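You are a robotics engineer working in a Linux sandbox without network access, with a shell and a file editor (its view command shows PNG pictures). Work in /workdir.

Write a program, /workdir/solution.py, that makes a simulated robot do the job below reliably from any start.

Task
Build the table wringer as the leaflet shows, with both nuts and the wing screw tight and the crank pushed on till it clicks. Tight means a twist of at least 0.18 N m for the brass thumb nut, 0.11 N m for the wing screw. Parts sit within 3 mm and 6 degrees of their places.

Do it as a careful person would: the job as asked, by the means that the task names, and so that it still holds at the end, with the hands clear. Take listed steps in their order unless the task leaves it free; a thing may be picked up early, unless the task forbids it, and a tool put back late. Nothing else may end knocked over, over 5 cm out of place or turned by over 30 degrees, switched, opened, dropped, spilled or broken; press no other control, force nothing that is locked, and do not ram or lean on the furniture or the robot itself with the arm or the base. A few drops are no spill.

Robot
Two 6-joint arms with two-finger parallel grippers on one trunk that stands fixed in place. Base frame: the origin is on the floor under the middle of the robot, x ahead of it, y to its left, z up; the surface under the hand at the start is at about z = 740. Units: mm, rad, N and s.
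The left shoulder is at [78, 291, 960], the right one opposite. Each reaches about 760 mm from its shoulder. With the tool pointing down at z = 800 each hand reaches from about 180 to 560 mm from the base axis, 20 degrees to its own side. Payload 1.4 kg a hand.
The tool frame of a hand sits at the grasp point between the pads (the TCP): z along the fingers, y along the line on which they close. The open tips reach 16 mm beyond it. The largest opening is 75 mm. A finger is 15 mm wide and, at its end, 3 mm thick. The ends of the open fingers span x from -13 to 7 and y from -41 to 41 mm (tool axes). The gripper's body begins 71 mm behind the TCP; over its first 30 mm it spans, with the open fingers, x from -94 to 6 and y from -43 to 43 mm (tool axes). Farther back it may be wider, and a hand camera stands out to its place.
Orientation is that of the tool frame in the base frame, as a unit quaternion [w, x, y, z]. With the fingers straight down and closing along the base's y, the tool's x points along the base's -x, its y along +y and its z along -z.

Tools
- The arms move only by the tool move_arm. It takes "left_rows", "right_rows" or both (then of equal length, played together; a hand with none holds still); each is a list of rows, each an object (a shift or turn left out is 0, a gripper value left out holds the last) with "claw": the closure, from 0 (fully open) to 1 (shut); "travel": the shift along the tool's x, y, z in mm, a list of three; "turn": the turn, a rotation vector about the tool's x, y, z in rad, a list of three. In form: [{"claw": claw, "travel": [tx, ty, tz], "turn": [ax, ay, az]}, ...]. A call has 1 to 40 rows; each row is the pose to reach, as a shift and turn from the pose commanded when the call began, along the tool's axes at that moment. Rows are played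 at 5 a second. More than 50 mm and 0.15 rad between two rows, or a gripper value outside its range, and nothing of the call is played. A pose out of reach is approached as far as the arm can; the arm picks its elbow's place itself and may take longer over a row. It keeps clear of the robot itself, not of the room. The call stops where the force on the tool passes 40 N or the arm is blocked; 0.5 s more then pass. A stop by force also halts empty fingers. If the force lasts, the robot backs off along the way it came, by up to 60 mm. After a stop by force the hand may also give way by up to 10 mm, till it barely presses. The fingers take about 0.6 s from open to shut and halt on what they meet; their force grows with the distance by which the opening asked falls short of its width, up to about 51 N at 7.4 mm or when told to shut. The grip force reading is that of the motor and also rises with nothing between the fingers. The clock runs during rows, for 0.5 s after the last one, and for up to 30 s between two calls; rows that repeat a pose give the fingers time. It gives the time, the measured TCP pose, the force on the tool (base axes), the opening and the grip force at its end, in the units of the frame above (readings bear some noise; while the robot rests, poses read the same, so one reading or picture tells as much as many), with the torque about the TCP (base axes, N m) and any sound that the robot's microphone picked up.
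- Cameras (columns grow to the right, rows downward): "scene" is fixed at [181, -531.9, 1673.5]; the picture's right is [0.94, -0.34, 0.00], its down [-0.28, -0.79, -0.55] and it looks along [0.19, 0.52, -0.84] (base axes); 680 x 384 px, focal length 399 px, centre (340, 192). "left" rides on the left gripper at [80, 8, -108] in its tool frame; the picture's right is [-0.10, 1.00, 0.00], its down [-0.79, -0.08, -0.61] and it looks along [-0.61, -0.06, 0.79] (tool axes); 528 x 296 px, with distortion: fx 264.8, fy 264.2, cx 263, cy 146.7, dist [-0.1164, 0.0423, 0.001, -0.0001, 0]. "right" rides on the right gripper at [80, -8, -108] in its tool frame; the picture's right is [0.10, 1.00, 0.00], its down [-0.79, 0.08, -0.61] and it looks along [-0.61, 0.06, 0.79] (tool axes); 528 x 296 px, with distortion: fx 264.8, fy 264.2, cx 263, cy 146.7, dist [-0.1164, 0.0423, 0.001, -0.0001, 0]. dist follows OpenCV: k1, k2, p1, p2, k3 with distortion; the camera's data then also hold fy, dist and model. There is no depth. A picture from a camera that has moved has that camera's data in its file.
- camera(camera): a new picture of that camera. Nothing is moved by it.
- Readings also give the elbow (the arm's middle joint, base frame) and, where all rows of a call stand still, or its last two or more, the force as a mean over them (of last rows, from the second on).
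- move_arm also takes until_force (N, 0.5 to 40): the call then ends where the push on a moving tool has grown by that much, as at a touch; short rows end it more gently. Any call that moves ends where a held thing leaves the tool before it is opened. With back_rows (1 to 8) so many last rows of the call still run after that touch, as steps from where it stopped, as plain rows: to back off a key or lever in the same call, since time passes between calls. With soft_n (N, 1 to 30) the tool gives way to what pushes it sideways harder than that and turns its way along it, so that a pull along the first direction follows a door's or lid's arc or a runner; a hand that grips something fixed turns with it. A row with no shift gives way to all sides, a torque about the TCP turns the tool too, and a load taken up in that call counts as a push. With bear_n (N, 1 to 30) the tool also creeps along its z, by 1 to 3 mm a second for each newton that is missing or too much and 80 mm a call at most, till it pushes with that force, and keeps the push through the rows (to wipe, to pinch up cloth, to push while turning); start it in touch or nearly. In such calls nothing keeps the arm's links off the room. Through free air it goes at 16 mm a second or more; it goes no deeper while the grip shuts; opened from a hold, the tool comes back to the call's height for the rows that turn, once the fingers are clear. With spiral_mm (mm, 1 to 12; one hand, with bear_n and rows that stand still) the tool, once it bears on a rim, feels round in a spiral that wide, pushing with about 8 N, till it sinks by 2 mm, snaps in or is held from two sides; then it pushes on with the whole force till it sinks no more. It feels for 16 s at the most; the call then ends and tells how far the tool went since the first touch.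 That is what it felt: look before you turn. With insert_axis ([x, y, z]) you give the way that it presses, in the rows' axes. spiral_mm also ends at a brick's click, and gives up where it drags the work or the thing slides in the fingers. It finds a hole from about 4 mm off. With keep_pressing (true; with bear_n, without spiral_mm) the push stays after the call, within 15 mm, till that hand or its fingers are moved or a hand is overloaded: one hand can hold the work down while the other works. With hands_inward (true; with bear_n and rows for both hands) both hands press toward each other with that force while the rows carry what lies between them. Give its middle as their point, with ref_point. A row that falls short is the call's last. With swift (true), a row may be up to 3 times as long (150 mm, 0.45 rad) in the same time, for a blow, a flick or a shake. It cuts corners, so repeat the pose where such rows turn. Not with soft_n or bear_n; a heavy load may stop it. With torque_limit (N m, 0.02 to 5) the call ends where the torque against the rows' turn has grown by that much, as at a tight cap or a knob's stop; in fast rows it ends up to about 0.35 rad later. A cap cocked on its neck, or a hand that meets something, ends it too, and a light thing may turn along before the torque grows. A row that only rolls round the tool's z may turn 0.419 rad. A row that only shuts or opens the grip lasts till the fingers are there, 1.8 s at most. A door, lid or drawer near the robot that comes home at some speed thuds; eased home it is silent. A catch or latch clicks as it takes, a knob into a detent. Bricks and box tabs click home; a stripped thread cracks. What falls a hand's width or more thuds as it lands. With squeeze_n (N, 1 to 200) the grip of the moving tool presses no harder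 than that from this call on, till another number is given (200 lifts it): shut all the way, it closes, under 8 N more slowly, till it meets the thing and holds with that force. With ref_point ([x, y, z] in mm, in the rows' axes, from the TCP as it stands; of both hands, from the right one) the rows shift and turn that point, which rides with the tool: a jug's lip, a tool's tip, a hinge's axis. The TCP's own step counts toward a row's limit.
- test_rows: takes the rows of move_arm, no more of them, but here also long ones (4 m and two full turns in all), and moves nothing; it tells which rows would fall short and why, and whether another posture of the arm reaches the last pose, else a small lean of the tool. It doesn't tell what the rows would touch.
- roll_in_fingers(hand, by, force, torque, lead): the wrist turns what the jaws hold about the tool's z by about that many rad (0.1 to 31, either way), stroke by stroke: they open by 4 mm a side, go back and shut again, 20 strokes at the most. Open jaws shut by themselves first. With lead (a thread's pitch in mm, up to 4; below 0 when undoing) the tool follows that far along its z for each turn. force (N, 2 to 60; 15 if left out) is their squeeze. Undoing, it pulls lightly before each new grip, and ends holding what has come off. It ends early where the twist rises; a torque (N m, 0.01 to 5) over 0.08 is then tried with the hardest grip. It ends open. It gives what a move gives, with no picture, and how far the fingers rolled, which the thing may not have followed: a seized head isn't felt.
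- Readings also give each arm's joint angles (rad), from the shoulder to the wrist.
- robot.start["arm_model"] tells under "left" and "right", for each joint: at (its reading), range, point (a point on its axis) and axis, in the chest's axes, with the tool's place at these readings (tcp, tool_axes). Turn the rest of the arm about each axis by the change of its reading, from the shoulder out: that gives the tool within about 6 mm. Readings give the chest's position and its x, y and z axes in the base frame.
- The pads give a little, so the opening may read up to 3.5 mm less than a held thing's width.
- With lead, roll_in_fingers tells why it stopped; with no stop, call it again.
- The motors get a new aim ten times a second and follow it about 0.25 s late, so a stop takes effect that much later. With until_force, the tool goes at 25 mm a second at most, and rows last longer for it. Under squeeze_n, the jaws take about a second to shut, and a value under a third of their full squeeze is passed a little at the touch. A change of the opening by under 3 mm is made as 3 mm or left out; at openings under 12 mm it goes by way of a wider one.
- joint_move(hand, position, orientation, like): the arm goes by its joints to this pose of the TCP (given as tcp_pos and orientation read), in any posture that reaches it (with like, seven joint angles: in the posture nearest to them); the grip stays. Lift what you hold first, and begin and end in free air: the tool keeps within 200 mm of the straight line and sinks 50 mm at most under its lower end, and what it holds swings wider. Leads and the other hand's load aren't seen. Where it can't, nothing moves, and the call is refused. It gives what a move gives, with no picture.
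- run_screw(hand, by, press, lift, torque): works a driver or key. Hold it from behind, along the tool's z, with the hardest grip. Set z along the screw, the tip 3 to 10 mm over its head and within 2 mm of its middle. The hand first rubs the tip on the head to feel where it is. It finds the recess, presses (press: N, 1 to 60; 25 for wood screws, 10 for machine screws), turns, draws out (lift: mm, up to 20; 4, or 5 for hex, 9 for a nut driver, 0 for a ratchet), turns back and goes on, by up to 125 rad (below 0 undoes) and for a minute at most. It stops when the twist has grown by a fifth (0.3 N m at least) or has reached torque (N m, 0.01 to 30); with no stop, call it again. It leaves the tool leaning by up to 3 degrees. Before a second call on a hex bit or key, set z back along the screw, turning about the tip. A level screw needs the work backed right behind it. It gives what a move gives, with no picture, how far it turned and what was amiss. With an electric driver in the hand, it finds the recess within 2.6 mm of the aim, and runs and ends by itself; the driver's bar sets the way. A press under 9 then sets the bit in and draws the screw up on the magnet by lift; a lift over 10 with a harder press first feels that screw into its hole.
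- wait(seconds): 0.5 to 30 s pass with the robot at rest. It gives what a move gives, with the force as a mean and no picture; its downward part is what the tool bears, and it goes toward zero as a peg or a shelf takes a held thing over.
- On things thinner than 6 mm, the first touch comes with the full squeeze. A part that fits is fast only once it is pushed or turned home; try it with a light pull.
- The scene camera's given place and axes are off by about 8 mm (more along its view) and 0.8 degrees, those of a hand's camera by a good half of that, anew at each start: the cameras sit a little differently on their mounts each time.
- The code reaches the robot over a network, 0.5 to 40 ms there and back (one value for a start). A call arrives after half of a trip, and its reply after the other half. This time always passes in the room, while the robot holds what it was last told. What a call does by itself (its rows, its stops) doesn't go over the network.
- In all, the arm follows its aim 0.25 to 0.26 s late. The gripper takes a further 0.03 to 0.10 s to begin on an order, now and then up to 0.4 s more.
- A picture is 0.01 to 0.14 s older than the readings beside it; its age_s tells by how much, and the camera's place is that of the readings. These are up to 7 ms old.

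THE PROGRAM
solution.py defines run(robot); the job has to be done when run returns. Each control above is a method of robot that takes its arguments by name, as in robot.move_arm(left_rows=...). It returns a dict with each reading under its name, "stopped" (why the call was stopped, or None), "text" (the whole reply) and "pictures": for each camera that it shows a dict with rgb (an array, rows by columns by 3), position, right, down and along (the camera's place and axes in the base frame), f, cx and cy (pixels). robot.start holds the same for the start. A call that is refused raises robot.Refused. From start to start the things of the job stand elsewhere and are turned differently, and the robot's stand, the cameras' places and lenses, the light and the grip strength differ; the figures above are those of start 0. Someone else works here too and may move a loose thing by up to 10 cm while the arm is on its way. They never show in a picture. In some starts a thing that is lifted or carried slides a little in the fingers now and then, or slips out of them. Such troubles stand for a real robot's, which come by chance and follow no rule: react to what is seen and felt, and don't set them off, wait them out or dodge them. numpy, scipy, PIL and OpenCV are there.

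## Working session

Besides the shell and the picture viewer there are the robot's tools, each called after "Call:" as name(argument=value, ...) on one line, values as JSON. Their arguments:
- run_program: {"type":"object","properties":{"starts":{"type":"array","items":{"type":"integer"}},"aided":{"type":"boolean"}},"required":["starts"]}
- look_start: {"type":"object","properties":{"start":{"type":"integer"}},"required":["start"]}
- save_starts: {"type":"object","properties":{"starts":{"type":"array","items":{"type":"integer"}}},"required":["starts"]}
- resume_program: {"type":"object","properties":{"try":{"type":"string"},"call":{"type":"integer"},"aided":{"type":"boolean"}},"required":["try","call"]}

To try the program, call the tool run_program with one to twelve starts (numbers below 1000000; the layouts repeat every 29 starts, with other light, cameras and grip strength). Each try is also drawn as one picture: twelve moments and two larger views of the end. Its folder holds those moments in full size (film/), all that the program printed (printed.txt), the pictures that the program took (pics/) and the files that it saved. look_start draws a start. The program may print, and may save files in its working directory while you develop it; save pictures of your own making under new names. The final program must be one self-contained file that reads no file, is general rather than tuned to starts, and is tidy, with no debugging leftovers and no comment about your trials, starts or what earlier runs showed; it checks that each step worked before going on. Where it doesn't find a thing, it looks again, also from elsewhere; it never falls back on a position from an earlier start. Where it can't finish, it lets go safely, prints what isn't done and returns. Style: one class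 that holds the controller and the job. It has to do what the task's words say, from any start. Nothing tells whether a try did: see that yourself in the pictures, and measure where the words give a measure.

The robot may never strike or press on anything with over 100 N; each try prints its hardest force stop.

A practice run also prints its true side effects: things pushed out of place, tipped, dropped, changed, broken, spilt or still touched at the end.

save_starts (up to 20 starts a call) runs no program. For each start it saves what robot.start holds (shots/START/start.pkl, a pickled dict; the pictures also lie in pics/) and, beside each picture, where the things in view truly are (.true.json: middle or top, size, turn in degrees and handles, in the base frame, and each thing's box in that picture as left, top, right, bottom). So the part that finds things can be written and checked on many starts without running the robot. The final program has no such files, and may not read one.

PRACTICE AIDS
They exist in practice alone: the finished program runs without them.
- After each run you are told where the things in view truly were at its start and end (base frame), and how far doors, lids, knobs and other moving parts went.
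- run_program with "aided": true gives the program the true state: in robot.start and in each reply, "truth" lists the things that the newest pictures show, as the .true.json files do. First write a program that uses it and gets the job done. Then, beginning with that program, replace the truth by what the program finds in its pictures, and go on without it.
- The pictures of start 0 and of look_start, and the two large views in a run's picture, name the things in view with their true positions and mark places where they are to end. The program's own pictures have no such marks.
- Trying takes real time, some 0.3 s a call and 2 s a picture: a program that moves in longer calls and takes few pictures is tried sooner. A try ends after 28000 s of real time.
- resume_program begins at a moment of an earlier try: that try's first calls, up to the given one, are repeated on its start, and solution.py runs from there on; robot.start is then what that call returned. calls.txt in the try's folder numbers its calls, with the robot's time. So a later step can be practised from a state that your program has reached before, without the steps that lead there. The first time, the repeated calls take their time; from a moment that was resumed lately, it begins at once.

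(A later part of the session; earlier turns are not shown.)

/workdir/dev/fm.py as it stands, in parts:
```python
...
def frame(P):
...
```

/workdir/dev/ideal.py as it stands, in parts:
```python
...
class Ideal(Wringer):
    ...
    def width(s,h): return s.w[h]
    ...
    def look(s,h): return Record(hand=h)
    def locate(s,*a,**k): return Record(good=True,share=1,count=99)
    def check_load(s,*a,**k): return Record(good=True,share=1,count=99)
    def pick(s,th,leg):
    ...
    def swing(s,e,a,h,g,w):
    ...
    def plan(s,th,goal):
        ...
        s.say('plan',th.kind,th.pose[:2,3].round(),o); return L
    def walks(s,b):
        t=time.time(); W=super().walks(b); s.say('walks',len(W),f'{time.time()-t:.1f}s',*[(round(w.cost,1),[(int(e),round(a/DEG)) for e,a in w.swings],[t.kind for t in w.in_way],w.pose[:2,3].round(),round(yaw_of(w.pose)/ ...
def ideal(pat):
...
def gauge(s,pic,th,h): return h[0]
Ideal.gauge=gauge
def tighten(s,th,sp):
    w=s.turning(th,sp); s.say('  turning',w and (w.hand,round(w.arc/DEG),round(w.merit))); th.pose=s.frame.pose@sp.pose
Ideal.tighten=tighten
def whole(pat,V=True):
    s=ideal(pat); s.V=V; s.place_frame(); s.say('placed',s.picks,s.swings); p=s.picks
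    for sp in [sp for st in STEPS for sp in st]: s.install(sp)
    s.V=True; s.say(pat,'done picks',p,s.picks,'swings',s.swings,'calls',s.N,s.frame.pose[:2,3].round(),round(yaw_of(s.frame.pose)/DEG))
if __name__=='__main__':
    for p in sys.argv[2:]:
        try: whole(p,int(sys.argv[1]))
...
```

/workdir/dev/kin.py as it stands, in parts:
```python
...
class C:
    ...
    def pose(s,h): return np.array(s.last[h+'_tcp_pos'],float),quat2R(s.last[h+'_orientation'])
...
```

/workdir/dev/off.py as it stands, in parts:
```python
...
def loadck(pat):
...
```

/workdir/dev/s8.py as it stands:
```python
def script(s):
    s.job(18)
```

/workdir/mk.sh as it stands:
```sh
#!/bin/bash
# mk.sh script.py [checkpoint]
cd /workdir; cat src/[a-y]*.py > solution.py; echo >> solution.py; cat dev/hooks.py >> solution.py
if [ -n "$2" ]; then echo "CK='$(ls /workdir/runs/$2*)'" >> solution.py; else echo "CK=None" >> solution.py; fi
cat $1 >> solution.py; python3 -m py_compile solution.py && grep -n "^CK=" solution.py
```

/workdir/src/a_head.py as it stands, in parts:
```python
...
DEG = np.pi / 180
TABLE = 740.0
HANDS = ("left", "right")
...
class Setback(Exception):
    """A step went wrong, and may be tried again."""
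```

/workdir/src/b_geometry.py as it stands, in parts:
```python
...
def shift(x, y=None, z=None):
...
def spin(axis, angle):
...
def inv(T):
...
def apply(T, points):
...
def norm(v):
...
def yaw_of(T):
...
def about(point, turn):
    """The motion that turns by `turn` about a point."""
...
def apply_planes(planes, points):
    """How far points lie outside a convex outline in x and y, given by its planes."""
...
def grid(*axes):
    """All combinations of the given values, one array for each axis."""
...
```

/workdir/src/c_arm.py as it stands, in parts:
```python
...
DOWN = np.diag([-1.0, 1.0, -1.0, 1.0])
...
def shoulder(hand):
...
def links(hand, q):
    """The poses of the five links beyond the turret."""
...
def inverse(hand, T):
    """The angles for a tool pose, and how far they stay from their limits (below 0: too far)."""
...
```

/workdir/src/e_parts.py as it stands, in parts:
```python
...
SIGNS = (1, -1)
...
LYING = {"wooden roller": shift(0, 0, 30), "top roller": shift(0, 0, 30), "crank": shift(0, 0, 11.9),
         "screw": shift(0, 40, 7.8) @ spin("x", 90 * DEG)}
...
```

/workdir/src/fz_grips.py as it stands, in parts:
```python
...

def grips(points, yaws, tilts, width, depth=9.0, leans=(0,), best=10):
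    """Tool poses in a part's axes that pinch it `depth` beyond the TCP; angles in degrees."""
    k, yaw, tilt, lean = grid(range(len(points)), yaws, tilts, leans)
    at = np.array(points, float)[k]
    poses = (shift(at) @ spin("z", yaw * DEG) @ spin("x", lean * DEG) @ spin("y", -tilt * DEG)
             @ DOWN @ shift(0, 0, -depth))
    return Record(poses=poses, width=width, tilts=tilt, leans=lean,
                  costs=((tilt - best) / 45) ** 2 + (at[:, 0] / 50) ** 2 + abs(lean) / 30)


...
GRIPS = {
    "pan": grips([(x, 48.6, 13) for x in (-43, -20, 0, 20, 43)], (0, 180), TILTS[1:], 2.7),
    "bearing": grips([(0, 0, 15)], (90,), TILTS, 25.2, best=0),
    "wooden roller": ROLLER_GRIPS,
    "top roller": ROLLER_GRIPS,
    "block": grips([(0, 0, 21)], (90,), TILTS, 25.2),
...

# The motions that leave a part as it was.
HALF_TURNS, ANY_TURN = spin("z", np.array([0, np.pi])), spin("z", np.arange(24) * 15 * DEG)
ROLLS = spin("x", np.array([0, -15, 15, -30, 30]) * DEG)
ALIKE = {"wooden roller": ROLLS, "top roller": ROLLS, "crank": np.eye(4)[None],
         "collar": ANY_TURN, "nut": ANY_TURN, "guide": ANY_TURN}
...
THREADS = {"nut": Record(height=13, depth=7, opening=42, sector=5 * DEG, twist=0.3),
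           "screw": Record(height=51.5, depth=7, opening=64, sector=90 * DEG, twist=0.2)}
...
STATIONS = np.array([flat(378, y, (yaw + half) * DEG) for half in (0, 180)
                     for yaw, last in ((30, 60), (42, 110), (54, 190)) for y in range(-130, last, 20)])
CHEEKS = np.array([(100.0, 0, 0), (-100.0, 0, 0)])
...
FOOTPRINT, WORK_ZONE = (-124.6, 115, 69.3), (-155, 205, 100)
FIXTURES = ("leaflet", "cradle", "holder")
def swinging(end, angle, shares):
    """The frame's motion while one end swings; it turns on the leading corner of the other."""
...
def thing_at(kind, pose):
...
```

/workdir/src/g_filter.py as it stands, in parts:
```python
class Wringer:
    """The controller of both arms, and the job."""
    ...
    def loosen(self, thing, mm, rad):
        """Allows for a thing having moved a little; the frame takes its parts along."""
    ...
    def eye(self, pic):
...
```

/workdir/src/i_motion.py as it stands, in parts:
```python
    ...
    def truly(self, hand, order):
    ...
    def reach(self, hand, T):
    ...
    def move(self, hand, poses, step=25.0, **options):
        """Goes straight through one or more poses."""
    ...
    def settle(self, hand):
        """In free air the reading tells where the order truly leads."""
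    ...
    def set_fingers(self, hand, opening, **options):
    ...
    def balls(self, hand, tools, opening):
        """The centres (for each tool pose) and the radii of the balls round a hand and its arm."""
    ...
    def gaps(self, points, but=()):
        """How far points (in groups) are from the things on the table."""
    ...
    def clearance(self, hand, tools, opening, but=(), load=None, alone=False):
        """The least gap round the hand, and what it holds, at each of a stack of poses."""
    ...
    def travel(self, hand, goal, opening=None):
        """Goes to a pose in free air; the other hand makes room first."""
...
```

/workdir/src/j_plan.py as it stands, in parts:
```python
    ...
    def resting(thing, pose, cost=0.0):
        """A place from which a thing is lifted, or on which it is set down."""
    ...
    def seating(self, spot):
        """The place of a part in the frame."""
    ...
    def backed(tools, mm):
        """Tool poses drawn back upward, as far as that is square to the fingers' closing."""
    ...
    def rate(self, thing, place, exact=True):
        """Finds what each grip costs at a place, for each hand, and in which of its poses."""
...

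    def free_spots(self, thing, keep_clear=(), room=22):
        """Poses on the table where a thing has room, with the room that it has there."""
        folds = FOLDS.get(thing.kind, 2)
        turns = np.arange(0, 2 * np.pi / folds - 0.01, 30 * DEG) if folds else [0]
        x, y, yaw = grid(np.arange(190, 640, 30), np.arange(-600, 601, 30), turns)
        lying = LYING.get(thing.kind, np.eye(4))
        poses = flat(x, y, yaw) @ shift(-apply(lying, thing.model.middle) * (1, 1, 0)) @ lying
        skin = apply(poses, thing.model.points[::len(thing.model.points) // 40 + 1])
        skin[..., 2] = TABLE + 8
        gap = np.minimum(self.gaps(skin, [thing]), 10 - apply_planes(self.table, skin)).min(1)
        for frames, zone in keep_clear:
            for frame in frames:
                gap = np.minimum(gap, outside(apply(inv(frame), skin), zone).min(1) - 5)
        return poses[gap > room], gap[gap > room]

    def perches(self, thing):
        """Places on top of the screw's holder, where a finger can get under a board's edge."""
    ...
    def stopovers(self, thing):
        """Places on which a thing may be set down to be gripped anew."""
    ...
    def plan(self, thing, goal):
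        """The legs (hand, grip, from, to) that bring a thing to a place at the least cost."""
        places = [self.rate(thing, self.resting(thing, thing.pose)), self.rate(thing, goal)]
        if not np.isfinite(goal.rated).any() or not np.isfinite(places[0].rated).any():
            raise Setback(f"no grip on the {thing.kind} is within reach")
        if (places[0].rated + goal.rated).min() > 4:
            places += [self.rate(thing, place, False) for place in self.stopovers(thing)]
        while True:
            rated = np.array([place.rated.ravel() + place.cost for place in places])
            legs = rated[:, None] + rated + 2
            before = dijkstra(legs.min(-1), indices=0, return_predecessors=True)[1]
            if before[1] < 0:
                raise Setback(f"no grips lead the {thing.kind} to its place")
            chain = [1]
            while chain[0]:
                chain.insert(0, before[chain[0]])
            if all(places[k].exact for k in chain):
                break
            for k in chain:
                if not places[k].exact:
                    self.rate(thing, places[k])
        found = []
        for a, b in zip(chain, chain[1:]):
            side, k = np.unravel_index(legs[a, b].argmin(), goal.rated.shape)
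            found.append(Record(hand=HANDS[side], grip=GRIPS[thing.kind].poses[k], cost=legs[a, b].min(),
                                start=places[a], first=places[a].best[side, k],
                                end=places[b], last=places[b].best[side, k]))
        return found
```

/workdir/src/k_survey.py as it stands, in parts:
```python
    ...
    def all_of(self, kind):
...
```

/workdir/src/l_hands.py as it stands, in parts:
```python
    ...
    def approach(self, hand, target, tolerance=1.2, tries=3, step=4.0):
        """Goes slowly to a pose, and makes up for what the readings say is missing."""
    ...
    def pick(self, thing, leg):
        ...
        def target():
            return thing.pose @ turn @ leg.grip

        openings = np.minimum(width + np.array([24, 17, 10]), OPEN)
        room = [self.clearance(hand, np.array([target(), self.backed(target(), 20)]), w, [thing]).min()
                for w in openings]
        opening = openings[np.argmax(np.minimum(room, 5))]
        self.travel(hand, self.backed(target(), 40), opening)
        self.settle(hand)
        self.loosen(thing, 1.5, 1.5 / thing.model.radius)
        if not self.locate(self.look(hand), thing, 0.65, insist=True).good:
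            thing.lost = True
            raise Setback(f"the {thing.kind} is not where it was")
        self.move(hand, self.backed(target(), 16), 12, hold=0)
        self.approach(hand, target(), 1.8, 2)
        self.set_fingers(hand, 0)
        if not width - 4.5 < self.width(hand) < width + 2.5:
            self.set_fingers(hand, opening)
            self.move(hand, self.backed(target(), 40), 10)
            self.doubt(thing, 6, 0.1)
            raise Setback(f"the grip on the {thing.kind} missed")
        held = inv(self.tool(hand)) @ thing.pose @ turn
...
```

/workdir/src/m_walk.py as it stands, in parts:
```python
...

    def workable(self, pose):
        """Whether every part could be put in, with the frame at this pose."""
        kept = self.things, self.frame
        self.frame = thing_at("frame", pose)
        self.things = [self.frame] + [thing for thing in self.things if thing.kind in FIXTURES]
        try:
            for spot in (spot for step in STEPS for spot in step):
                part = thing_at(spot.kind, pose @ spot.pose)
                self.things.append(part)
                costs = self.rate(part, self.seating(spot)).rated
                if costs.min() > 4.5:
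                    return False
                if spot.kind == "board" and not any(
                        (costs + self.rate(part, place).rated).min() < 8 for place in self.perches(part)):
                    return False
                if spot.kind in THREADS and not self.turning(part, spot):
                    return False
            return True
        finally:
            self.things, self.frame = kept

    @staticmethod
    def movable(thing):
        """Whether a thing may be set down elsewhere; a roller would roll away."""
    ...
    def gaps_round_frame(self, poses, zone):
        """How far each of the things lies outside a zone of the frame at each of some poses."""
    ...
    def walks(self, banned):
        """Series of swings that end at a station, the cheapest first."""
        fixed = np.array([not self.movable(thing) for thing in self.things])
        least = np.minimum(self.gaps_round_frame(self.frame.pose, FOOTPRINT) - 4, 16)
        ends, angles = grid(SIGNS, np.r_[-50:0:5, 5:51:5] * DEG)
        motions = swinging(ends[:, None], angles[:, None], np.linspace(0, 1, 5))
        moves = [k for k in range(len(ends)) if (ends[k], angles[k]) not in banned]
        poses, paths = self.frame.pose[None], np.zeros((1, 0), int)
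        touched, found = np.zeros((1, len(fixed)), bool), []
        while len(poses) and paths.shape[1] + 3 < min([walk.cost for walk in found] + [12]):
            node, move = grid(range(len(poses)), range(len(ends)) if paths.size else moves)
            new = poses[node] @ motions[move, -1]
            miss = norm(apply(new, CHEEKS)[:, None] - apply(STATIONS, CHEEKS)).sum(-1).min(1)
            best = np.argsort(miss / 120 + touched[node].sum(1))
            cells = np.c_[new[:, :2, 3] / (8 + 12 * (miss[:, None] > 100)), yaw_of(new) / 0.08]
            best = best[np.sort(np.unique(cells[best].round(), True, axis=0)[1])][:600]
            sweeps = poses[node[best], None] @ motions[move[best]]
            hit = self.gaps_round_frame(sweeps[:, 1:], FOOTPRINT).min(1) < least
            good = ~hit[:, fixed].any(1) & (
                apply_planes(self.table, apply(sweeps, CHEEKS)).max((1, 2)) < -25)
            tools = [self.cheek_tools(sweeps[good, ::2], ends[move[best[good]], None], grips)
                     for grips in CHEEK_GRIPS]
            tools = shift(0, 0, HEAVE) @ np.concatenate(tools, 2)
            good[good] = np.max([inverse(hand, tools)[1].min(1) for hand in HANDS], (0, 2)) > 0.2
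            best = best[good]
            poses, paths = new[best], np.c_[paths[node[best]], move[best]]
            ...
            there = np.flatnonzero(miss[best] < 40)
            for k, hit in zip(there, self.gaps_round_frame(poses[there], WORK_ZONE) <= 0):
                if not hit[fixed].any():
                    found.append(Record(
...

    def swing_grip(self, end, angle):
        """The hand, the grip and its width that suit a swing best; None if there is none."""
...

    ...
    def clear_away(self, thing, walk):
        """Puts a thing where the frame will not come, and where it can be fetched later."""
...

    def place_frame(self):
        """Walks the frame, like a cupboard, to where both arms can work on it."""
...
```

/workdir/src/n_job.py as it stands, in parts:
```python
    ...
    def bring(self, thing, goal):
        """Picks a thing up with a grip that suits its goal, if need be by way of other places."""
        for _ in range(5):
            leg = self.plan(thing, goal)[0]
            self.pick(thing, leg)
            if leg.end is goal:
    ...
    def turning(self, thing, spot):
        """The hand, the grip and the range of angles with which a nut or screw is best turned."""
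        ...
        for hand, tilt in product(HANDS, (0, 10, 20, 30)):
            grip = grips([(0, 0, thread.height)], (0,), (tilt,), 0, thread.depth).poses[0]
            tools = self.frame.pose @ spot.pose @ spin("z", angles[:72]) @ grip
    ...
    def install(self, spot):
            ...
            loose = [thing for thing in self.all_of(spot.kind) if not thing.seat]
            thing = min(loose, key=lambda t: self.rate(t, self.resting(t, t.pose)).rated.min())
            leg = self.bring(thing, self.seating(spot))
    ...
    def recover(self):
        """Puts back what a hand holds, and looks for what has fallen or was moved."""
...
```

```bash
cd /workdir/dev && export OMP_NUM_THREADS=1 && cat > why.py <<'E'
from off import *
def why(s,t):
    g=GRIPS[t.kind]; P=t.pose@ALIKE.get(t.kind,HALF_TURNS); T=(P[:,None]@g.poses).reshape(-1,4,4); tl=np.tile(g.tilts,len(P)); rows=[]
    for h in HANDS:
        ok=np.min([s.reach(h,X) for X in (T,shift(0,0,55)@T,s.backed(T,35))],0)>.04
        for k in np.flatnonzero(ok):
            c,r=s.balls(h,T[[k]],g.width+10); x,y,z=np.moveaxis(c,-1,0)
            body=np.min([np.maximum(np.maximum(x - 163, z - 862), abs(y) - 490), np.hypot(x - 30, y) - 70,np.maximum(np.hypot(x - 60, abs(y) - 300) - 75, z - 1040)], 0)
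            cam=apply(inv(links(h,inverse(h,T[[k]])[0])[0])@T[[k]],(87,0,-117))
            d=dict(others=(s.gaps(c,[t])-r).min(),self=(s.gaps(c,[o for o in s.things if o is not t])-r).min(),body=(body-r).min(),cam=norm(cam[0,:2])-65,floor=(z-r).min()-TABLE)
            rows.append((min(d.values()),h,tl[k],{a:round(float(b),1) for a,b in d.items()}))
    for r in sorted(rows,key=lambda r:-r[0])[:3]: print('   ',r[1:])
if __name__=='__main__':
  for n,kind in ((59,'crank'),(61,'crank'),(64,'crank'),(65,'crank'),(65,'beam'),(65,'bearing'),(63,'block'),(67,'block'),(66,'board')):
    s=loadck(f'023_start{n}/ck')
    for t in s.all_of(kind):
        if not np.isfinite(s.rate(t,s.resting(t,t.pose)).rated.min()): print(n,kind,t.pose[:2,3].round(),round(yaw_of(t.pose)/DEG)); why(s,t)
E
python3 why.py
```

```text
59 crank [ 204. -448.] -102
    ('right', np.int64(-10), {'others': 16.5, 'self': -1.4, 'body': 8.1, 'cam': 116.1, 'floor': 4.1})
    ('right', np.int64(-20), {'others': 7.5, 'self': -4.4, 'body': 17.1, 'cam': 120.0, 'floor': 3.7})
    ('right', np.int64(0), {'others': 26.0, 'self': 1.2, 'body': -5.1, 'cam': 107.8, 'floor': 4.8})
61 crank [ 236. -355.] -85
    ('right', np.int64(-10), {'others': 24.1, 'self': -1.4, 'body': 18.5, 'cam': 91.4, 'floor': 4.1})
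    ('right', np.int64(-20), {'others': 8.4, 'self': -4.4, 'body': 43.5, 'cam': 100.9, 'floor': 3.7})
    ('right', np.int64(0), {'others': 26.0, 'self': 1.2, 'body': -4.6, 'cam': 77.1, 'floor': 4.8})
64 crank [ 235. -223.] -91
    ('right', np.int64(-10), {'others': 4.1, 'self': -1.4, 'body': 15.3, 'cam': 84.9, 'floor': 4.1})
    ('right', np.int64(0), {'others': 17.2, 'self': 1.2, 'body': -5.1, 'cam': 68.5, 'floor': 4.8})
    ('right', np.int64(-20), {'others': -8.0, 'self': -4.4, 'body': 40.4, 'cam': 96.0, 'floor': 3.7})
65 crank [ 189. -334.] -67
    ('right', np.int64(-10), {'others': 16.6, 'self': -1.4, 'body': 8.1, 'cam': 52.8, 'floor': 4.1})
    ('right', np.int64(-20), {'others': -0.5, 'self': -4.4, 'body': 17.1, 'cam': 66.4, 'floor': 3.7})
    ('right', np.int64(0), {'others': 26.0, 'self': 1.2, 'body': -5.1, 'cam': 38.1, 'floor': 4.8})
65 beam [193. -38.] 87
    ('right', np.int64(-30), {'others': 11.1, 'self': 5.0, 'body': -24.1, 'cam': 117.6, 'floor': 1.8})
    ('right', np.int64(-20), {'others': 21.5, 'self': 5.0, 'body': -24.6, 'cam': 142.4, 'floor': 1.9})
    ('right', np.int64(-30), {'others': 10.7, 'self': 5.0, 'body': -25.1, 'cam': 122.5, 'floor': 1.8})
65 bearing [234. 166.] 104
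    ('left', np.int64(-10), {'others': 1.0, 'self': 4.9, 'body': 11.2, 'cam': 117.0, 'floor': 7.2})
    ('left', np.int64(0), {'others': 26.0, 'self': 4.9, 'body': -2.0, 'cam': 112.9, 'floor': 7.9})
    ('left', np.int64(-30), {'others': -12.0, 'self': 4.9, 'body': 36.0, 'cam': 118.7, 'floor': 6.6})
63 block [549.   7.] 55
    ('left', np.int64(30), {'others': -5.4, 'self': 4.9, 'body': 188.3, 'cam': 255.6, 'floor': 12.1})
    ('left', np.int64(38), {'others': -17.8, 'self': 4.9, 'body': 184.2, 'cam': 294.9, 'floor': 12.0})
    ('left', np.int64(45), {'others': -28.0, 'self': 4.9, 'body': 170.7, 'cam': 317.9, 'floor': 12.0})
67 block [552. 150.] 62
    ('left', np.int64(20), {'others': -3.0, 'self': 4.9, 'body': 193.4, 'cam': 235.8, 'floor': 12.5})
    ('left', np.int64(45), {'others': -9.1, 'self': 4.9, 'body': 158.6, 'cam': 306.5, 'floor': 12.0})
    ('left', np.int64(38), {'others': -12.9, 'self': 4.9, 'body': 164.3, 'cam': 293.5, 'floor': 12.0})
66 board [575. -26.] 101
    ('left', np.int64(45), {'others': 0.5, 'self': 5.0, 'body': 161.2, 'cam': 232.2, 'floor': 1.9})
    ('left', np.int64(45), {'others': -2.9, 'self': 5.0, 'body': 173.3, 'cam': 264.7, 'floor': 1.9})
    ('left', np.int64(38), {'others': -11.9, 'self': 5.0, 'body': 173.1, 'cam': 238.6, 'floor': 1.9})
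```

```bash
cd /workdir && python3 - <<'E'
def sub(f,a,b,n=1):
    s=open(f).read(); assert s.count(a)>=1,(f,a); open(f,'w').write(s.replace(a,b) if n==0 else s.replace(a,b,n))
f='src/fz_grips.py'
s=open(f).read()
a=s.index('def grips('); b=s.index('# The motions that leave')
s=s[:a]+'''def grips(points, yaws, tilts, width, depths=(9,), leans=(0,), best=10):
    """Tool poses in a part's axes that pinch it at a depth beyond the TCP; angles in degrees."""
    k, yaw, tilt, lean, depth = grid(range(len(points)), yaws, tilts, leans, depths)
    at = np.array(points, float)[k]
    poses = (shift(at) @ spin("z", yaw * DEG) @ spin("x", lean * DEG) @ spin("y", -tilt * DEG)
             @ DOWN @ shift(0, 0, -depth))
    return Record(poses=poses, width=width, tilts=tilt, leans=lean, costs=(
        ((tilt - best) / 45) ** 2 + (at[:, 0] / 50) ** 2 + abs(lean) / 30 + (depth - depths[0]) / 4))


def joined(a, b):
    return Record(**{key: value if key == "width" else np.r_[value, vars(b)[key]]
                     for key, value in vars(a).items()})


TILTS = (-30, -20, -10, 0, 10, 20, 30, 38, 45)
ROLLER_GRIPS = grips([(x, 0, 0) for x in (-40, -20, 0, 20, 40)], (0, 180), TILTS[1:], 44, (4, 9, 12))
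GRIPS = {
    "pan": grips([(x, 48.6, 13) for x in (-43, -20, 0, 20, 43)], (0, 180), TILTS[1:], 2.7),
    "bearing": grips([(0, 0, 15)], (90,), TILTS, 25.2, best=0),
    "wooden roller": ROLLER_GRIPS,
    "top roller": ROLLER_GRIPS,
    "block": grips([(0, 0, 21)], (90,), TILTS, 25.2),
    "spring": grips([(0, 0, 19)], (0,), TILTS, 12, (6,)),
    "beam": grips([(x, 0, 12) for x in (-20, 0, 20)], (0,), TILTS, 54, (7,)),
    "collar": grips([(0, 0, 10.5)], (0,), TILTS[1:], 19, (9.5,)),
    "nut": grips([(0, 0, 13)], (0,), TILTS[1:], 26.7, (7,)),
    "screw": grips([(0, 0, 51.5)], (90,), (-90, -70, -50, -42, 0, 42, 50, 70, 90), 49, (12,), best=0),
    "board": joined(
        grips([(x, 0, 10.5) for x in (-40, -20, 0, 20, 40)], (0,), TILTS[1:], 50, (9.5,)),
        grips([(x, 0, 6) for x in (-15, 0, 15)], (0,), (0, 15, 30, 45), 50, (4,), (-32, -25, 25, 32))),
    "guide": grips([(0, 0, 15)], (0,), TILTS, 20.2, (7,)),
    "crank": grips([(15.2, y, 0) for y in (21, 28, 35, 40)], (90, -90), TILTS, 6.3, (9, 12)),
}


def tugs(points, opening, depths=(7, 10, 13)):
    return grips(points, range(0, 360, 15), (-30, -20, -10, 0, 15, 25, 32, 37, 41, 45), opening, depths)


def ring(radius, z):
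    return [(0, 0, z), (radius, 0, z), (-radius, 0, z), (0, radius, z), (0, -radius, z)]


# Rough holds, from any side, for things that lie out of the reach of all proper grips. The flat
# ones are not pinched, but drawn along under the fingertips.
TUGS = {
    "pan": tugs([(x, y, 13) for s in SIGNS for x, y in ((87.5 * s, 0), (0, 48.6 * s))], 30),
    "bearing": tugs(ring(5, 13), 52), "block": tugs(ring(5, 20), 52), "nut": tugs(ring(4, 13), 45),
    "collar": tugs(ring(3, 10), 38), "guide": tugs(ring(3, 16), 40),
    "spring": tugs([(x, 0, 12) for x in (-45, 0, 45)], 34, (10, 13)),
    "screw": tugs([(0, 0, 30), (0, 0, 48)], 74, (11, 13)),
    "crank": tugs([(10, 0, 0), (15, 30, 0), (45, 60, 0)], 48),
    "beam": tugs([(x, y, 20) for x in (-70, -30, 30, 70) for y in (-15, 0, 15)], 24, (16,)),
    "board": tugs([(x, y, 16) for x in (-40, -20, 0, 20, 40) for y in (-14, 0, 14)], 24, (16,)),
}
FLAT_THINGS = ("beam", "board")

'''+s[b:]
s=s.replace('np.array([0, -15, 15, -30, 30]) * DEG','np.array([0, -9, 9, -17, 17, -24, 24, -31, 31]) * DEG')
open(f,'w').write(s)
sub('src/n_job.py','(tilt,), 0, thread.depth)','(tilt,), 0, (thread.depth,))')
sub('src/j_plan.py','''        places = [self.rate(thing, self.resting(thing, thing.pose)), self.rate(thing, goal)]
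        if not np.isfinite(goal.rated).any() or not np.isfinite(places[0].rated).any():
            raise Setback(f"no grip on the {thing.kind} is within reach")
''','''        places = [self.rate(thing, self.resting(thing, thing.pose)), self.rate(thing, goal)]
        if not np.isfinite(goal.rated).any():
            raise Setback(f"the place of the {thing.kind} is out of reach")
''')
sub('src/j_plan.py','''    def free_spots(''','''    def pick_cost(self, thing):
        return self.rate(thing, self.resting(thing, thing.pose)).rated.min()

    def rough_hold(self, thing):
        """The best of the rough holds on a thing, as a hand and a tool pose; None if there is none."""
        holds, best = TUGS.get(thing.kind), (np.inf, None)
        for hand in HANDS if holds else ():
            tools = thing.pose @ holds.poses
            if thing.kind == "screw":
                tools = about(apply(tools, (0, 0, 12)), thing.pose[:3, :3].T) @ tools
            margin = self.reach(hand, np.stack([tools, self.backed(tools, 35)])).min(0)
            costs = np.where(margin > 0.01, holds.costs + 4 * np.maximum(1 - margin / 0.15, 0) ** 2, np.inf)
            order = np.argsort(costs)[:np.isfinite(costs).sum()]
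            for chunk in np.array_split(order, len(order) // 100 + 1):
                if len(chunk) and costs[chunk[0]] < best[0]:
                    gap = np.min([self.clearance(hand, self.backed(tools[chunk], mm), holds.width, alone=True)
                                  for mm in (0, 15, 35)], 0)
                    cost = costs[chunk] + np.where(gap > 1, 2 * np.maximum(1 - gap / 7, 0) ** 2, np.inf)
                    if cost.min() < best[0]:
                        best = cost.min(), (hand, tools[chunk[cost.argmin()]])
        return best[1]

    def handy(self, thing):
        """Whether a hand can get hold of a thing in some way."""
        return np.isfinite(self.pick_cost(thing)) or self.rough_hold(thing) is not None

    def tug_way(self, thing, hand, tool, lift):
        """The shift along the table that brings a roughly held thing to the best place."""
        length, heading = grid(np.arange(30, 241, 30), np.arange(24) * 15 * DEG)
        ways = np.c_[length * np.cos(heading), length * np.sin(heading), 0 * length]
        steps = shift(ways[:, None] * np.r_[1:7, 6][:, None] / 6 + np.outer(np.arange(7) < 6, (0, 0, lift)))
        skin = apply(thing.pose, thing.model.points[::len(thing.model.points) // 60 + 1])
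        room = self.gaps(apply(steps, skin).reshape(-1, len(skin), 3), [thing]).min(1).reshape(-1, 7)
        now = self.gaps(skin[None], [thing]).min()
        good = (room.min(1) > min(now - 2, 15)) & (room[:, -1] > 15)
        good &= apply_planes(self.table, apply(steps[:, -1], skin)).max(1) < -10
        good &= self.reach(hand, steps @ tool).min(1) > 0.01
        choices, kept = [], thing.pose
        spans = norm(apply(steps[:, -1] @ kept, thing.model.middle)[:, :2] - shoulder(hand)[:2])
        wish = np.maximum(abs(spans - 370) - 90, 0) / 25 + length / 150 - np.minimum(room[:, -1], 45) / 30
        for k in np.argsort(np.where(good, wish, np.inf))[:min(good.sum(), 25)]:
            if self.clearance(hand, steps[k] @ tool, TUGS[thing.kind].width, [thing], alone=True).min() > 1:
                thing.pose = steps[k, -1] @ kept
                choices.append((min(self.pick_cost(thing), 8) + wish[k], k))
        thing.pose = kept
        if not choices:
            raise Setback(f"there is no room to move the {thing.kind}")
        return ways[min(choices)[1]]

    def free_spots(''')
sub('src/j_plan.py','''            if thing.kind == "screw":
                tools = about(apply(tools, (0, 0, 12)), thing.pose[:3, :3].T) @ tools
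''','')
sub('src/j_plan.py','''            tools = thing.pose @ holds.poses
''','''            tools = thing.pose @ inv(LYING.get(thing.kind, np.eye(4))) @ holds.poses
''')
sub('src/fz_grips.py','''    "screw": tugs([(0, 0, 30), (0, 0, 48)], 74, (11, 13)),
    "crank": tugs([(10, 0, 0), (15, 30, 0), (45, 60, 0)], 48),''','''    "screw": tugs([(0, 10, 7.8), (0, -8, 7.8)], 74, (11, 13)),
    "crank": tugs([(10, 0, 12), (15, 30, 12), (45, 60, 12)], 48),''')
sub('src/fz_grips.py','''# Rough holds, from any side, for things that lie out of the reach of all proper grips. The flat
# ones''','''# Rough holds on things as they lie, for those that are out of the reach of all proper grips. The
# flat ones''')
sub('src/l_hands.py','''    def check_load(''','''    def tug(self, thing):
        """Brings a thing that has no proper grip to a better place, by a rough hold."""
        if not self.rough_hold(thing):
            raise Setback(f"the {thing.kind} is out of reach")
        hand, tool = self.rough_hold(thing)
        opening, pressed, grip = TUGS[thing.kind].width, thing.kind in FLAT_THINGS, inv(thing.pose) @ tool
        lift = 60 if thing.model.radius < 70 else 0
        way = self.tug_way(thing, hand, tool, lift)
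        self.travel(hand, self.backed(tool, 35), opening)
        self.find_again(thing, hand)
        tool = thing.pose @ grip
        self.move(hand, self.backed(tool, 14), 12, hold=0)
        self.approach(hand, tool, 1.8, 2)
        if pressed:
            tool = shift(0, 0, -8) @ tool
        else:
            self.set_fingers(hand, 0)
        if self.width(hand) > 0.6 or thing.kind == "pan":
            self.move(hand, shift([(0, 0, lift), way + (0, 0, lift), way]) @ tool, (6, 10, 6))
            thing.pose = shift(way) @ thing.pose
        self.set_fingers(hand, opening)
        self.move(hand, self.backed(self.truly(hand, self.order[hand]), np.array([[15], [70]])), (6, 15))
        thing.lost = True
        self.collect([self.look(hand)])
        self.recover()

    def find_again(self, thing, hand):
        """Measures the thing that a hand is about to take."""
        self.settle(hand)
        self.loosen(thing, 1.5, 1.5 / thing.model.radius)
        if not self.locate(self.look(hand), thing, 0.65, insist=True).good:
            thing.lost = True
            raise Setback(f"the {thing.kind} is not where it was")

    def check_load(''')
sub('src/l_hands.py','''        self.settle(hand)
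        self.loosen(thing, 1.5, 1.5 / thing.model.radius)
        if not self.locate(self.look(hand), thing, 0.65, insist=True).good:
            thing.lost = True
            raise Setback(f"the {thing.kind} is not where it was")
        self.move(hand, self.backed(target(), 16)''','''        self.find_again(thing, hand)
        self.move(hand, self.backed(target(), 16)''')
sub('src/n_job.py','''        for _ in range(5):
            leg = self.plan(thing, goal)[0]
''','''        for _ in range(8):
            if np.isinf(self.pick_cost(thing)):
                self.tug(thing)
                continue
            leg = self.plan(thing, goal)[0]
''')
sub('src/n_job.py','key=lambda t: self.rate(t, self.resting(t, t.pose)).rated.min())','key=self.pick_cost)')
# frame placing
f='src/m_walk.py'
s=open(f).read()
a=s.index('    def workable('); b=s.index('    @staticmethod\n    def movable')
s=s[:a]+'''    def stranded(self, pose):
        """The things that the frame would screen off at a pose; None if it can't be built there."""
        kept, screened = (self.things, self.frame), []
        self.frame = thing_at("frame", pose)
        self.things = [self.frame] + [thing for thing in self.things if thing.kind in FIXTURES]
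        try:
            for spot in (spot for step in STEPS for spot in step):
                part = thing_at(spot.kind, pose @ spot.pose)
                self.things.append(part)
                costs = self.rate(part, self.seating(spot)).rated
                if costs.min() > 4.5 or (spot.kind in THREADS and not self.turning(part, spot)):
                    return None
                if spot.kind == "board" and not any(
                        (costs + self.rate(part, place).rated).min() < 8 for place in self.perches(part)):
                    return None
                screened += [thing for thing in kept[0] if thing.kind == spot.kind
                             and norm((thing.pose - pose)[:2, 3]) < 330 and np.isinf(self.pick_cost(thing))]
            return screened if all(map(self.movable, screened)) else None
        finally:
            self.things, self.frame = kept

'''+s[b:]
a=s.index('    def place_frame(')
s=s[:a]+'''    def next_walk(self, banned):
        """The best walk for the frame, which may be none at all, with the things in its way."""
        def options():
            gaps = self.gaps_round_frame(self.frame.pose, WORK_ZONE)
            near = [thing for thing, gap in zip(self.things, gaps) if gap <= 0 and self.movable(thing)]
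            yield Record(swings=[], pose=self.frame.pose, in_way=near)
            yield from self.walks(banned)[:15]

        for walk in options():
            screened = self.stranded(walk.pose)
            if screened is not None:
                things = list({id(thing): thing for thing in walk.in_way + screened}.values())
                walk.in_way = [thing for thing in things if self.handy(thing)]
                if walk.swings:
                    sweep = self.frame.pose @ swinging(*walk.swings[0], np.linspace(0.25, 1, 4))
                    hit = self.gaps_round_frame(sweep, FOOTPRINT).min(0) < self.least_gaps()
                    things = [self.things[k] for k in np.flatnonzero(hit)]
                if all(any(thing is other for other in walk.in_way) for thing in things):
                    return walk
        raise Setback("no way is found to bring the frame within reach")

    def place_frame(self):
        """Walks the frame, like a cupboard, to where both arms can work on it."""
        banned = []
        for _ in range(30):
            walk = self.next_walk(banned)
            for thing in walk.in_way:
                self.clear_away(thing, walk)
            if not walk.swings:
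                return
            grip = self.swing_grip(*walk.swings[0])
            banned = [] if grip else banned + walk.swings[:1]
            if grip:
                self.swing(*walk.swings[0], *grip)
        raise Setback("the frame does not come within reach")

'''
s=s.replace('''        least = np.minimum(self.gaps_round_frame(self.frame.pose, FOOTPRINT) - 4, 16)
''','''        least = self.least_gaps()
''').replace('''    @staticmethod
    def cheek_tools''','''    def least_gaps(self):
        """How near the frame may come to each thing."""
        return np.minimum(self.gaps_round_frame(self.frame.pose, FOOTPRINT) - 4, 16)

    @staticmethod
    def cheek_tools''')
open(f,'w').write(s)
s=open('dev/ideal.py').read()
s=s.replace("Ideal.gauge=gauge","""Ideal.gauge=gauge
def collect(s,pics):
    for t in s.things: t.lost=False
Ideal.collect=collect
def tug(s,th):
    s.expect_w=20; p=th.pose; s.picks+=1
    try: Wringer.tug(s,th)
    except Setback: print('  FAIL tug',th.kind,p[:2,3].round(),round(yaw_of(p)/DEG),'frame',s.frame.pose[:2,3].round(),round(yaw_of(s.frame.pose)/DEG)); raise
    print('  tug',th.kind,p[:2,3].round(),th.pose[:2,3].round(),flush=True)
Ideal.tug=tug""")
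open('dev/ideal.py','w').write(s)
E
cat > dev/allideal.sh <<'E'
#!/bin/bash
cd /workdir/dev; export OMP_NUM_THREADS=1
printf '%s\n' "$@" | xargs -P2 -I{} sh -c 'python3 ideal.py 0 {} 2>&1 | cut -c1-230 | tail -8 > ../tmp/ideal_$(echo {} | tr / _).txt'
for p in "$@"; do cat ../tmp/ideal_$(echo $p | tr / _).txt; done
E
chmod +x dev/allideal.sh; time timeout 570 dev/allideal.sh 023_start{58..69}/ck
```

```text
  tug board [ 605. -165.] [ 489. -134.]
839s cpu53 023_start58/ck done picks 3 30 swings 2 calls 403 [372. 133.] 54
  tug screw [ 585. -508.] [ 510. -378.]
816s cpu53 023_start59/ck done picks 2 29 swings 2 calls 389 [376. -13.] -126
843s cpu61 023_start60/ck done picks 3 28 swings 3 calls 397 [374. 133.] 57
914s cpu108 023_start61/ck done picks 5 29 swings 5 calls 431 [376.  11.] -150
  FAIL tug bearing [737. 255.] 38 frame [382.  58.] -144
023_start62/ck SETBACK the bearing is out of reach
  tug guide [ 705. -113.] [ 502. -167.]
829s cpu50 023_start63/ck done picks 3 29 swings 2 calls 395 [382. 157.] 57
  tug screw [ 611. -294.] [ 408. -348.]
  FAIL crank at [ 235. -223.  752.] -91 start [ inf 0.52] reach only [ inf 0.05] goal [1.95  inf] [(132, 'holder'), (229, 'bearing')] frame [327.  86.] 56
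023_start64/ck SETBACK no grips lead the crank to its place
  tug beam [193. -38.] [222. -30.]
828s cpu62 023_start65/ck done picks 3 28 swings 2 calls 379 [382.  66.] -128
023_start66/ck SETBACK no way is found to bring the frame within reach
  tug block [552. 150.] [492. 150.]
  tug screw [ 664. -149.] [ 508. -239.]
982s cpu72 023_start67/ck done picks 7 34 swings 4 calls 462 [372. 132.] 60
1016s cpu72 023_start68/ck done picks 8 35 swings 1 calls 458 [396. 142.] -69
  FAIL tug board [ 720. -405.] 99 frame [381.  47.] 55
023_start69/ck SETBACK the board is out of reach
real	5m57.512s
user	11m37.374s
sys	0m3.698s
```

```bash
cd /workdir/dev && export OMP_NUM_THREADS=1 && cat > why2.py <<'E'
from off import *
def why(s,t):
    g=TUGS[t.kind]; T=t.pose@inv(LYING.get(t.kind,np.eye(4)))@g.poses; rows=[]
    for h in HANDS:
        m=np.min([s.reach(h,X) for X in (T,s.backed(T,35))],0); print('  ',h,'max margin',m.max().round(2),(m>.01).sum(), s.errors[h][:6]/DEG, s.errors[h][16:19])
        for k in np.flatnonzero(m>.01)[:400]:
            c,r=s.balls(h,T[[k]],g.width); z=c[...,2]
            d={o.kind:(s.gaps(c,[p for p in s.things if p is not o])-r).min() for o in s.things if norm((o.pose-t.pose)[:2,3])<400}; d['floor']=(z-r).min()-TABLE
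            rows.append((min(d.values()),h,g.tilts[k],m[k].round(2),{a:round(float(b),1) for a,b in d.items() if b<6}))
    for r in sorted(rows,key=lambda r:-r[0])[:3]: print('   ',r[1:])
for n,kind,x in ((62,'bearing',737),(62,'nut',771),(69,'board',720)):
    s=loadck(f'023_start{n}/ck')
    for t in s.all_of(kind):
        if abs(t.pose[0,3]-x)<5: print(n,kind,t.pose[:2,3].round(),round(yaw_of(t.pose)/DEG),'leaflet',s.all_of('leaflet')[0].pose[:2,3]); why(s,t)
E
python3 why2.py; cat > top.py <<'E'
from off import *
def top(s,extra=()):
    im=np.full((420,760,3),255,'u1'); P=lambda p:np.c_[380-p[:,1]/2,420-p[:,0]/2].astype('i4')
    for t in list(s.things)+list(extra):
        for pc in t.model.pieces: cv2.polylines(im,[cv2.convexHull(P(apply(t.pose,pc.corners)))],True,(200,0,0) if t.kind=='frame' else (0,0,0))
        cv2.putText(im,t.kind[:5],tuple(int(v) for v in P(t.pose[None,:3,3])[0]+8),0,.35,(0,0,255))
    for h in HANDS: cv2.circle(im,tuple(int(v) for v in P(shoulder(h)[None])[0]),265,(0,160,0))
    return im
if __name__=='__main__': cv2.imwrite('../tmp/a.png',np.vstack([top(loadck(p)) for p in sys.argv[1:]])[...,::-1])
E
python3 top.py 023_start62/ck 023_start66/ck
```

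```text
62 bearing [737. 255.] 38 leaflet [747.38 -47.24]
   left max margin -0.03 0 [ 0.85  0.07 -0.81 -2.65 -1.91 -0.86] [-12.57   7.52  -5.02]
   right max margin -1.1 0 [ 0.31 -0.49  0.18 -1.16  1.13 -0.92] [ 3.32  4.42 -2.77]
62 nut [ 771. -328.] 0 leaflet [747.38 -47.24]
   left max margin -1.74 0 [ 0.85  0.07 -0.81 -2.65 -1.91 -0.86] [-12.57   7.52  -5.02]
   right max margin -0.15 0 [ 0.31 -0.49  0.18 -1.16  1.13 -0.92] [ 3.32  4.42 -2.77]
69 board [ 720. -405.] 99 leaflet [690.48 -62.16]
   left max margin -1.55 0 [ 0.44 -0.11 -0.56  1.76  2.17  2.96] [-5.63  3.92 -4.84]
   right max margin 0.3 85 [0.88 0.39 0.16 0.7  0.09 4.49] [ 5.37  7.84 -0.75]
    ('right', np.int64(37), np.float64(0.01), {'board': 0.6})
    ('right', np.int64(37), np.float64(0.03), {'board': 0.6})
    ('right', np.int64(37), np.float64(0.05), {'board': 0.6})
```

View /workdir/tmp/a.png

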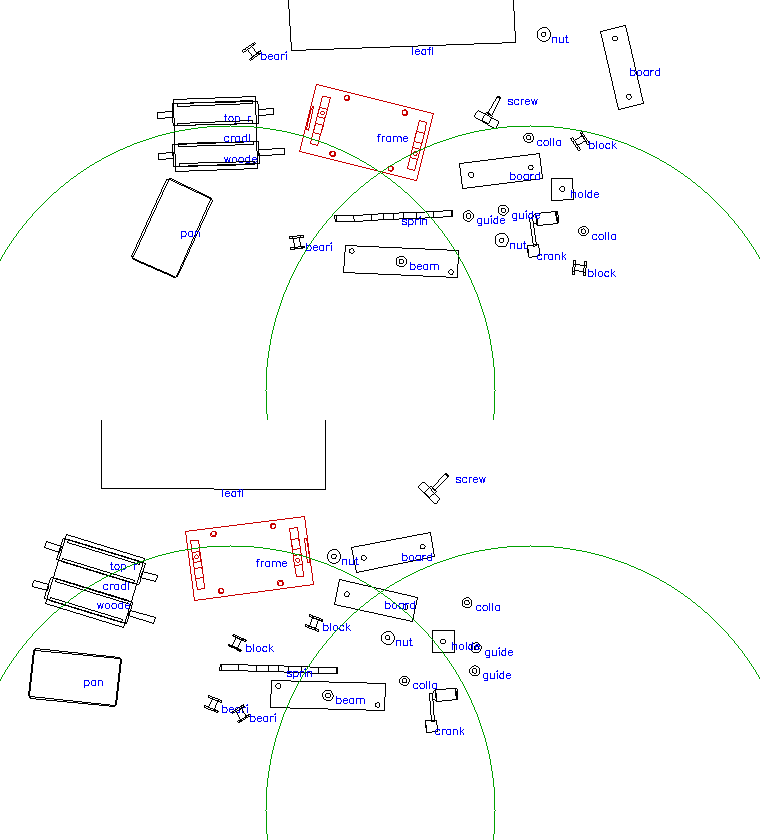

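```bash
cd /workdir && python3 - <<'E'
def sub(f,a,b,n=1):
    s=open(f).read(); assert s.count(a)>=1,(f,a); open(f,'w').write(s.replace(a,b) if n==0 else s.replace(a,b,n))
f='src/fz_grips.py'
sub(f,'(-30, -20, -10, 0, 15, 25, 32, 37, 41, 45), opening, depths)','(-30, -20, -10, 0, 15, 30, 40, 45, 49, 52, 55),\n                 opening, depths)')
sub(f,'tugs([(x, y, 20) for','tugs([(x, y, 23) for')
sub(f,'tugs([(x, y, 16) for','tugs([(x, y, 19) for')
sub('src/l_hands.py','''            tool = shift(0, 0, -8) @ tool
''','''            tool = shift(0, 0, -5 - self.clearance(hand, tool[None], opening, alone=True)[0]) @ tool
''')
E
cd dev; export OMP_NUM_THREADS=1; cat > t30.py <<'E'
from ideal import *
s=ideal('023_start66/ck'); W=s.walks([]); print([(w.pose[:2,3].round(),round(yaw_of(w.pose)/DEG),round(w.cost,1)) for w in W[:15]])
for w in W[:6]:
    r=s.stranded(w.pose); print(r and [t.kind for t in r],[(t.kind,s.handy(t)) for t in w.in_way])
s=ideal('023_start64/ck'); s.V=False; s.place_frame()
for sp in [sp for st in STEPS for sp in st]:
    if sp.kind=='crank': break
    th=[t for t in s.all_of(sp.kind) if not t.seat][0]; th.seat=sp; th.pose=s.frame.pose@sp.pose
th=s.all_of('crank')[0]; g=s.rate(th,s.seating(sp)); G=GRIPS['crank']
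for h,k in zip(*np.nonzero(np.isfinite(g.rated))): print(h,g.rated[h,k].round(1),G.tilts[k],apply(G.poses[k],[0,0,9]),G.poses[k][:3,0],g.best[h,k])
for p in s.stopovers(th)[::12]: print(p.pose[:2,3])
E
python3 t30.py
```

```text
0s cpu2 walks 0 1.8s
[]
0 2.6 38 [15.2 40.   0. ] [-0.    0.79 -0.62] 5
0 1.9 38 [15.2  41.85  2.36] [-0.    0.79 -0.62] 5
[ 185.91 -120.15]
[293.16 555.55]
[ 413.16 -434.45]
[340.15 475.91]
[ 400.15 -214.09]
[444.45  43.16]
[ 370.15 -514.09]
```

```bash
cd /workdir/dev; export OMP_NUM_THREADS=1; cat > t30.py <<'E'
from ideal import *
import inspect,textwrap
src=open('../src/m_walk.py').read(); a=src.index('    def walks('); b=src.index('    def swing_grip')
code=textwrap.dedent(src[a:b]).replace("        there = ","        print(paths.shape,miss[best].min().round() if len(best) else None,hit[:,fixed].any(1).sum(),good.sum(),touched.sum(1).min())\n        there = ").replace("            if not hit[fixed].any():","            if hit[fixed].any(): print('  zone',[self.things[i].kind for i in np.flatnonzero(hit&fixed)],poses[k][:2,3].round(),round(yaw_of(poses[k])/DEG))\n            else:")
exec(code)
s=ideal('023_start66/ck'); print(s.table,s.frame.pose[:2,3]); walks(s,[])
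E
python3 t30.py | head -30
```

```text
[[   0.      1.   -878.93]
 [  -1.      0.    210.7 ]
 [  -0.     -1.   -386.83]] [562.99 265.65]
(24, 1) 226.0 16 24 0
(386, 2) 114.0 189 386 0
(558, 3) 82.0 35 558 0
(578, 4) 82.0 22 578 0
(560, 5) 83.0 31 560 0
(543, 6) 44.0 50 543 0
(572, 7) 84.0 27 572 0
(571, 8) 78.0 24 571 0
(562, 9) 78.0 34 562 0
```

```bash
cd /workdir && python3 - <<'E'
def sub(f,a,b,n=1):
    s=open(f).read(); assert s.count(a)>=1,(f,a); open(f,'w').write(s.replace(a,b) if n==0 else s.replace(a,b,n))
f='src/m_walk.py'
sub(f,'''            miss = norm(apply(new, CHEEKS)[:, None] - apply(STATIONS, CHEEKS)).sum(-1).min(1)
            best = np.argsort(miss / 120 + touched[node].sum(1))
''','''            misses = norm(apply(new, CHEEKS)[:, None] - apply(STATIONS, CHEEKS)).sum(-1)
            ahead = (~touched * 1.0) @ (crowds * (1 + 50 * fixed)).T + touched.sum(1)[:, None]
            best, miss = np.argsort((misses / 100 + ahead[node]).min(1)), misses.min(1)
''')
sub(f,'''        least = self.least_gaps()
''','''        least, crowds = self.least_gaps(), self.gaps_round_frame(STATIONS, WORK_ZONE) <= 0
''')
E
cd dev; export OMP_NUM_THREADS=1; python3 ideal.py 1 023_start66/ck | cut -c1-220 | head -32; cd ..; ./mk.sh dev/s8.py
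```

```text
0s cpu3 walks 331 1.5s (np.float64(9.4), [(1, 45), (-1, -30), (-1, -45), (1, -15)], ['beam', 'spring', 'board', 'block', 'block'], array([377., 150.]), 52)
0s cpu9 plan beam [289. 104.]  [right 2.0 t10 l0 -> [ 400. -270.  740.]]
24s cpu10 plan spring [342. 202.]  [right 2.3 t30 l0 -> [ 370. -360.  740.]]
46s cpu10 plan board [478.   8.]  [left 2.0 t20 l0 -> [340. 450. 740.]]
75s cpu12 plan block [394. 286.]  [left 2.0 t10 l0 -> [250. -30. 740.]]
97s cpu12 plan block [434. 132.]  [left 2.0 t10 l0 -> [340. 360. 740.]]
120s cpu12 swing 1 45 left 15
144s cpu12   frame [460. 255.] 142
144s cpu17 plan board [340. 450.]  [left 2.0 t10 l0 -> [340. 120. 740.]]
166s cpu18 plan bearing [272. 334.]  [left 2.0 t0 l0 -> [280.  60. 740.]]
190s cpu19 plan bearing [252. 278.]  [left 2.0 t0 l0 -> [310. 480. 740.]]
210s cpu19 plan block [340. 360.]  [left 2.3 t-10 l0 -> [250. 480. 740.]]
229s cpu19 placed 9 1
229s cpu19 plan pan [324. 610.]  [left 2.5 t30 l0 -> [460. 255. 760.]]
260s cpu20 plan bearing [280.  60.]  [left 5.0 t-20 l0 -> [380. 316. 846.]]
286s cpu20 plan bearing [310. 480.]  [left 5.9 t-30 l0 -> [539. 194. 856.]]
317s cpu25 plan wooden roller [479. 583.]  [left 2.5 t10 l0 -> [460. 255. 818.]]
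353s cpu29 plan top roller [557. 558.]  [left 3.2 t30 l0 -> [310. 570. 770.]] [left 2.5 t10 l0 -> [460. 255. 862.]]
374s cpu30 plan top roller [310. 570.]  [left 2.0 t10 l0 -> [460. 255. 862.]]
405s cpu31 plan block [250. -30.]  [left 2.6 t10 l0 -> [380. 316. 880.]]
432s cpu31 plan block [250. 480.]  [left 3.4 t-30 l0 -> [539. 194. 880.]]
464s cpu32 plan spring [ 370. -360.]  [right 2.5 t20 l0 -> [460.   0. 740.]] [left 2.5 t20 l0 -> [460. 255. 882.]]
492s cpu32 plan spring [460.   0.]  [left 2.0 t20 l0 -> [460. 255. 882.]]
525s cpu33 plan beam [ 400. -270.]  [right 4.2 t45 l0 -> [250. 330. 740.]] [left 2.5 t10 l0 -> [460. 255. 913.]]
552s cpu33 plan beam [250. 330.]  [left 2.0 t10 l0 -> [460. 255. 913.]]
587s cpu35 plan collar [318. -49.]  [left 2.7 t0 l0 -> [391. 329. 929.]]
611s cpu35 plan collar [ 475. -174.]  [left 4.2 t38 l0 -> [529. 181. 929.]]
638s cpu36 plan nut [404. -16.]  [left 2.0 t10 l0 -> [391. 329. 941.]]
660s cpu36   turning ('left', 180, 180)
660s cpu36 plan nut [567.  92.]  [left 2.2 t30 l0 -> [529. 181. 941.]]
683s cpu37   turning ('left', 135, 105)
  tug screw [ 731. -135.] [ 523. -255.]
2436:CK=None
```

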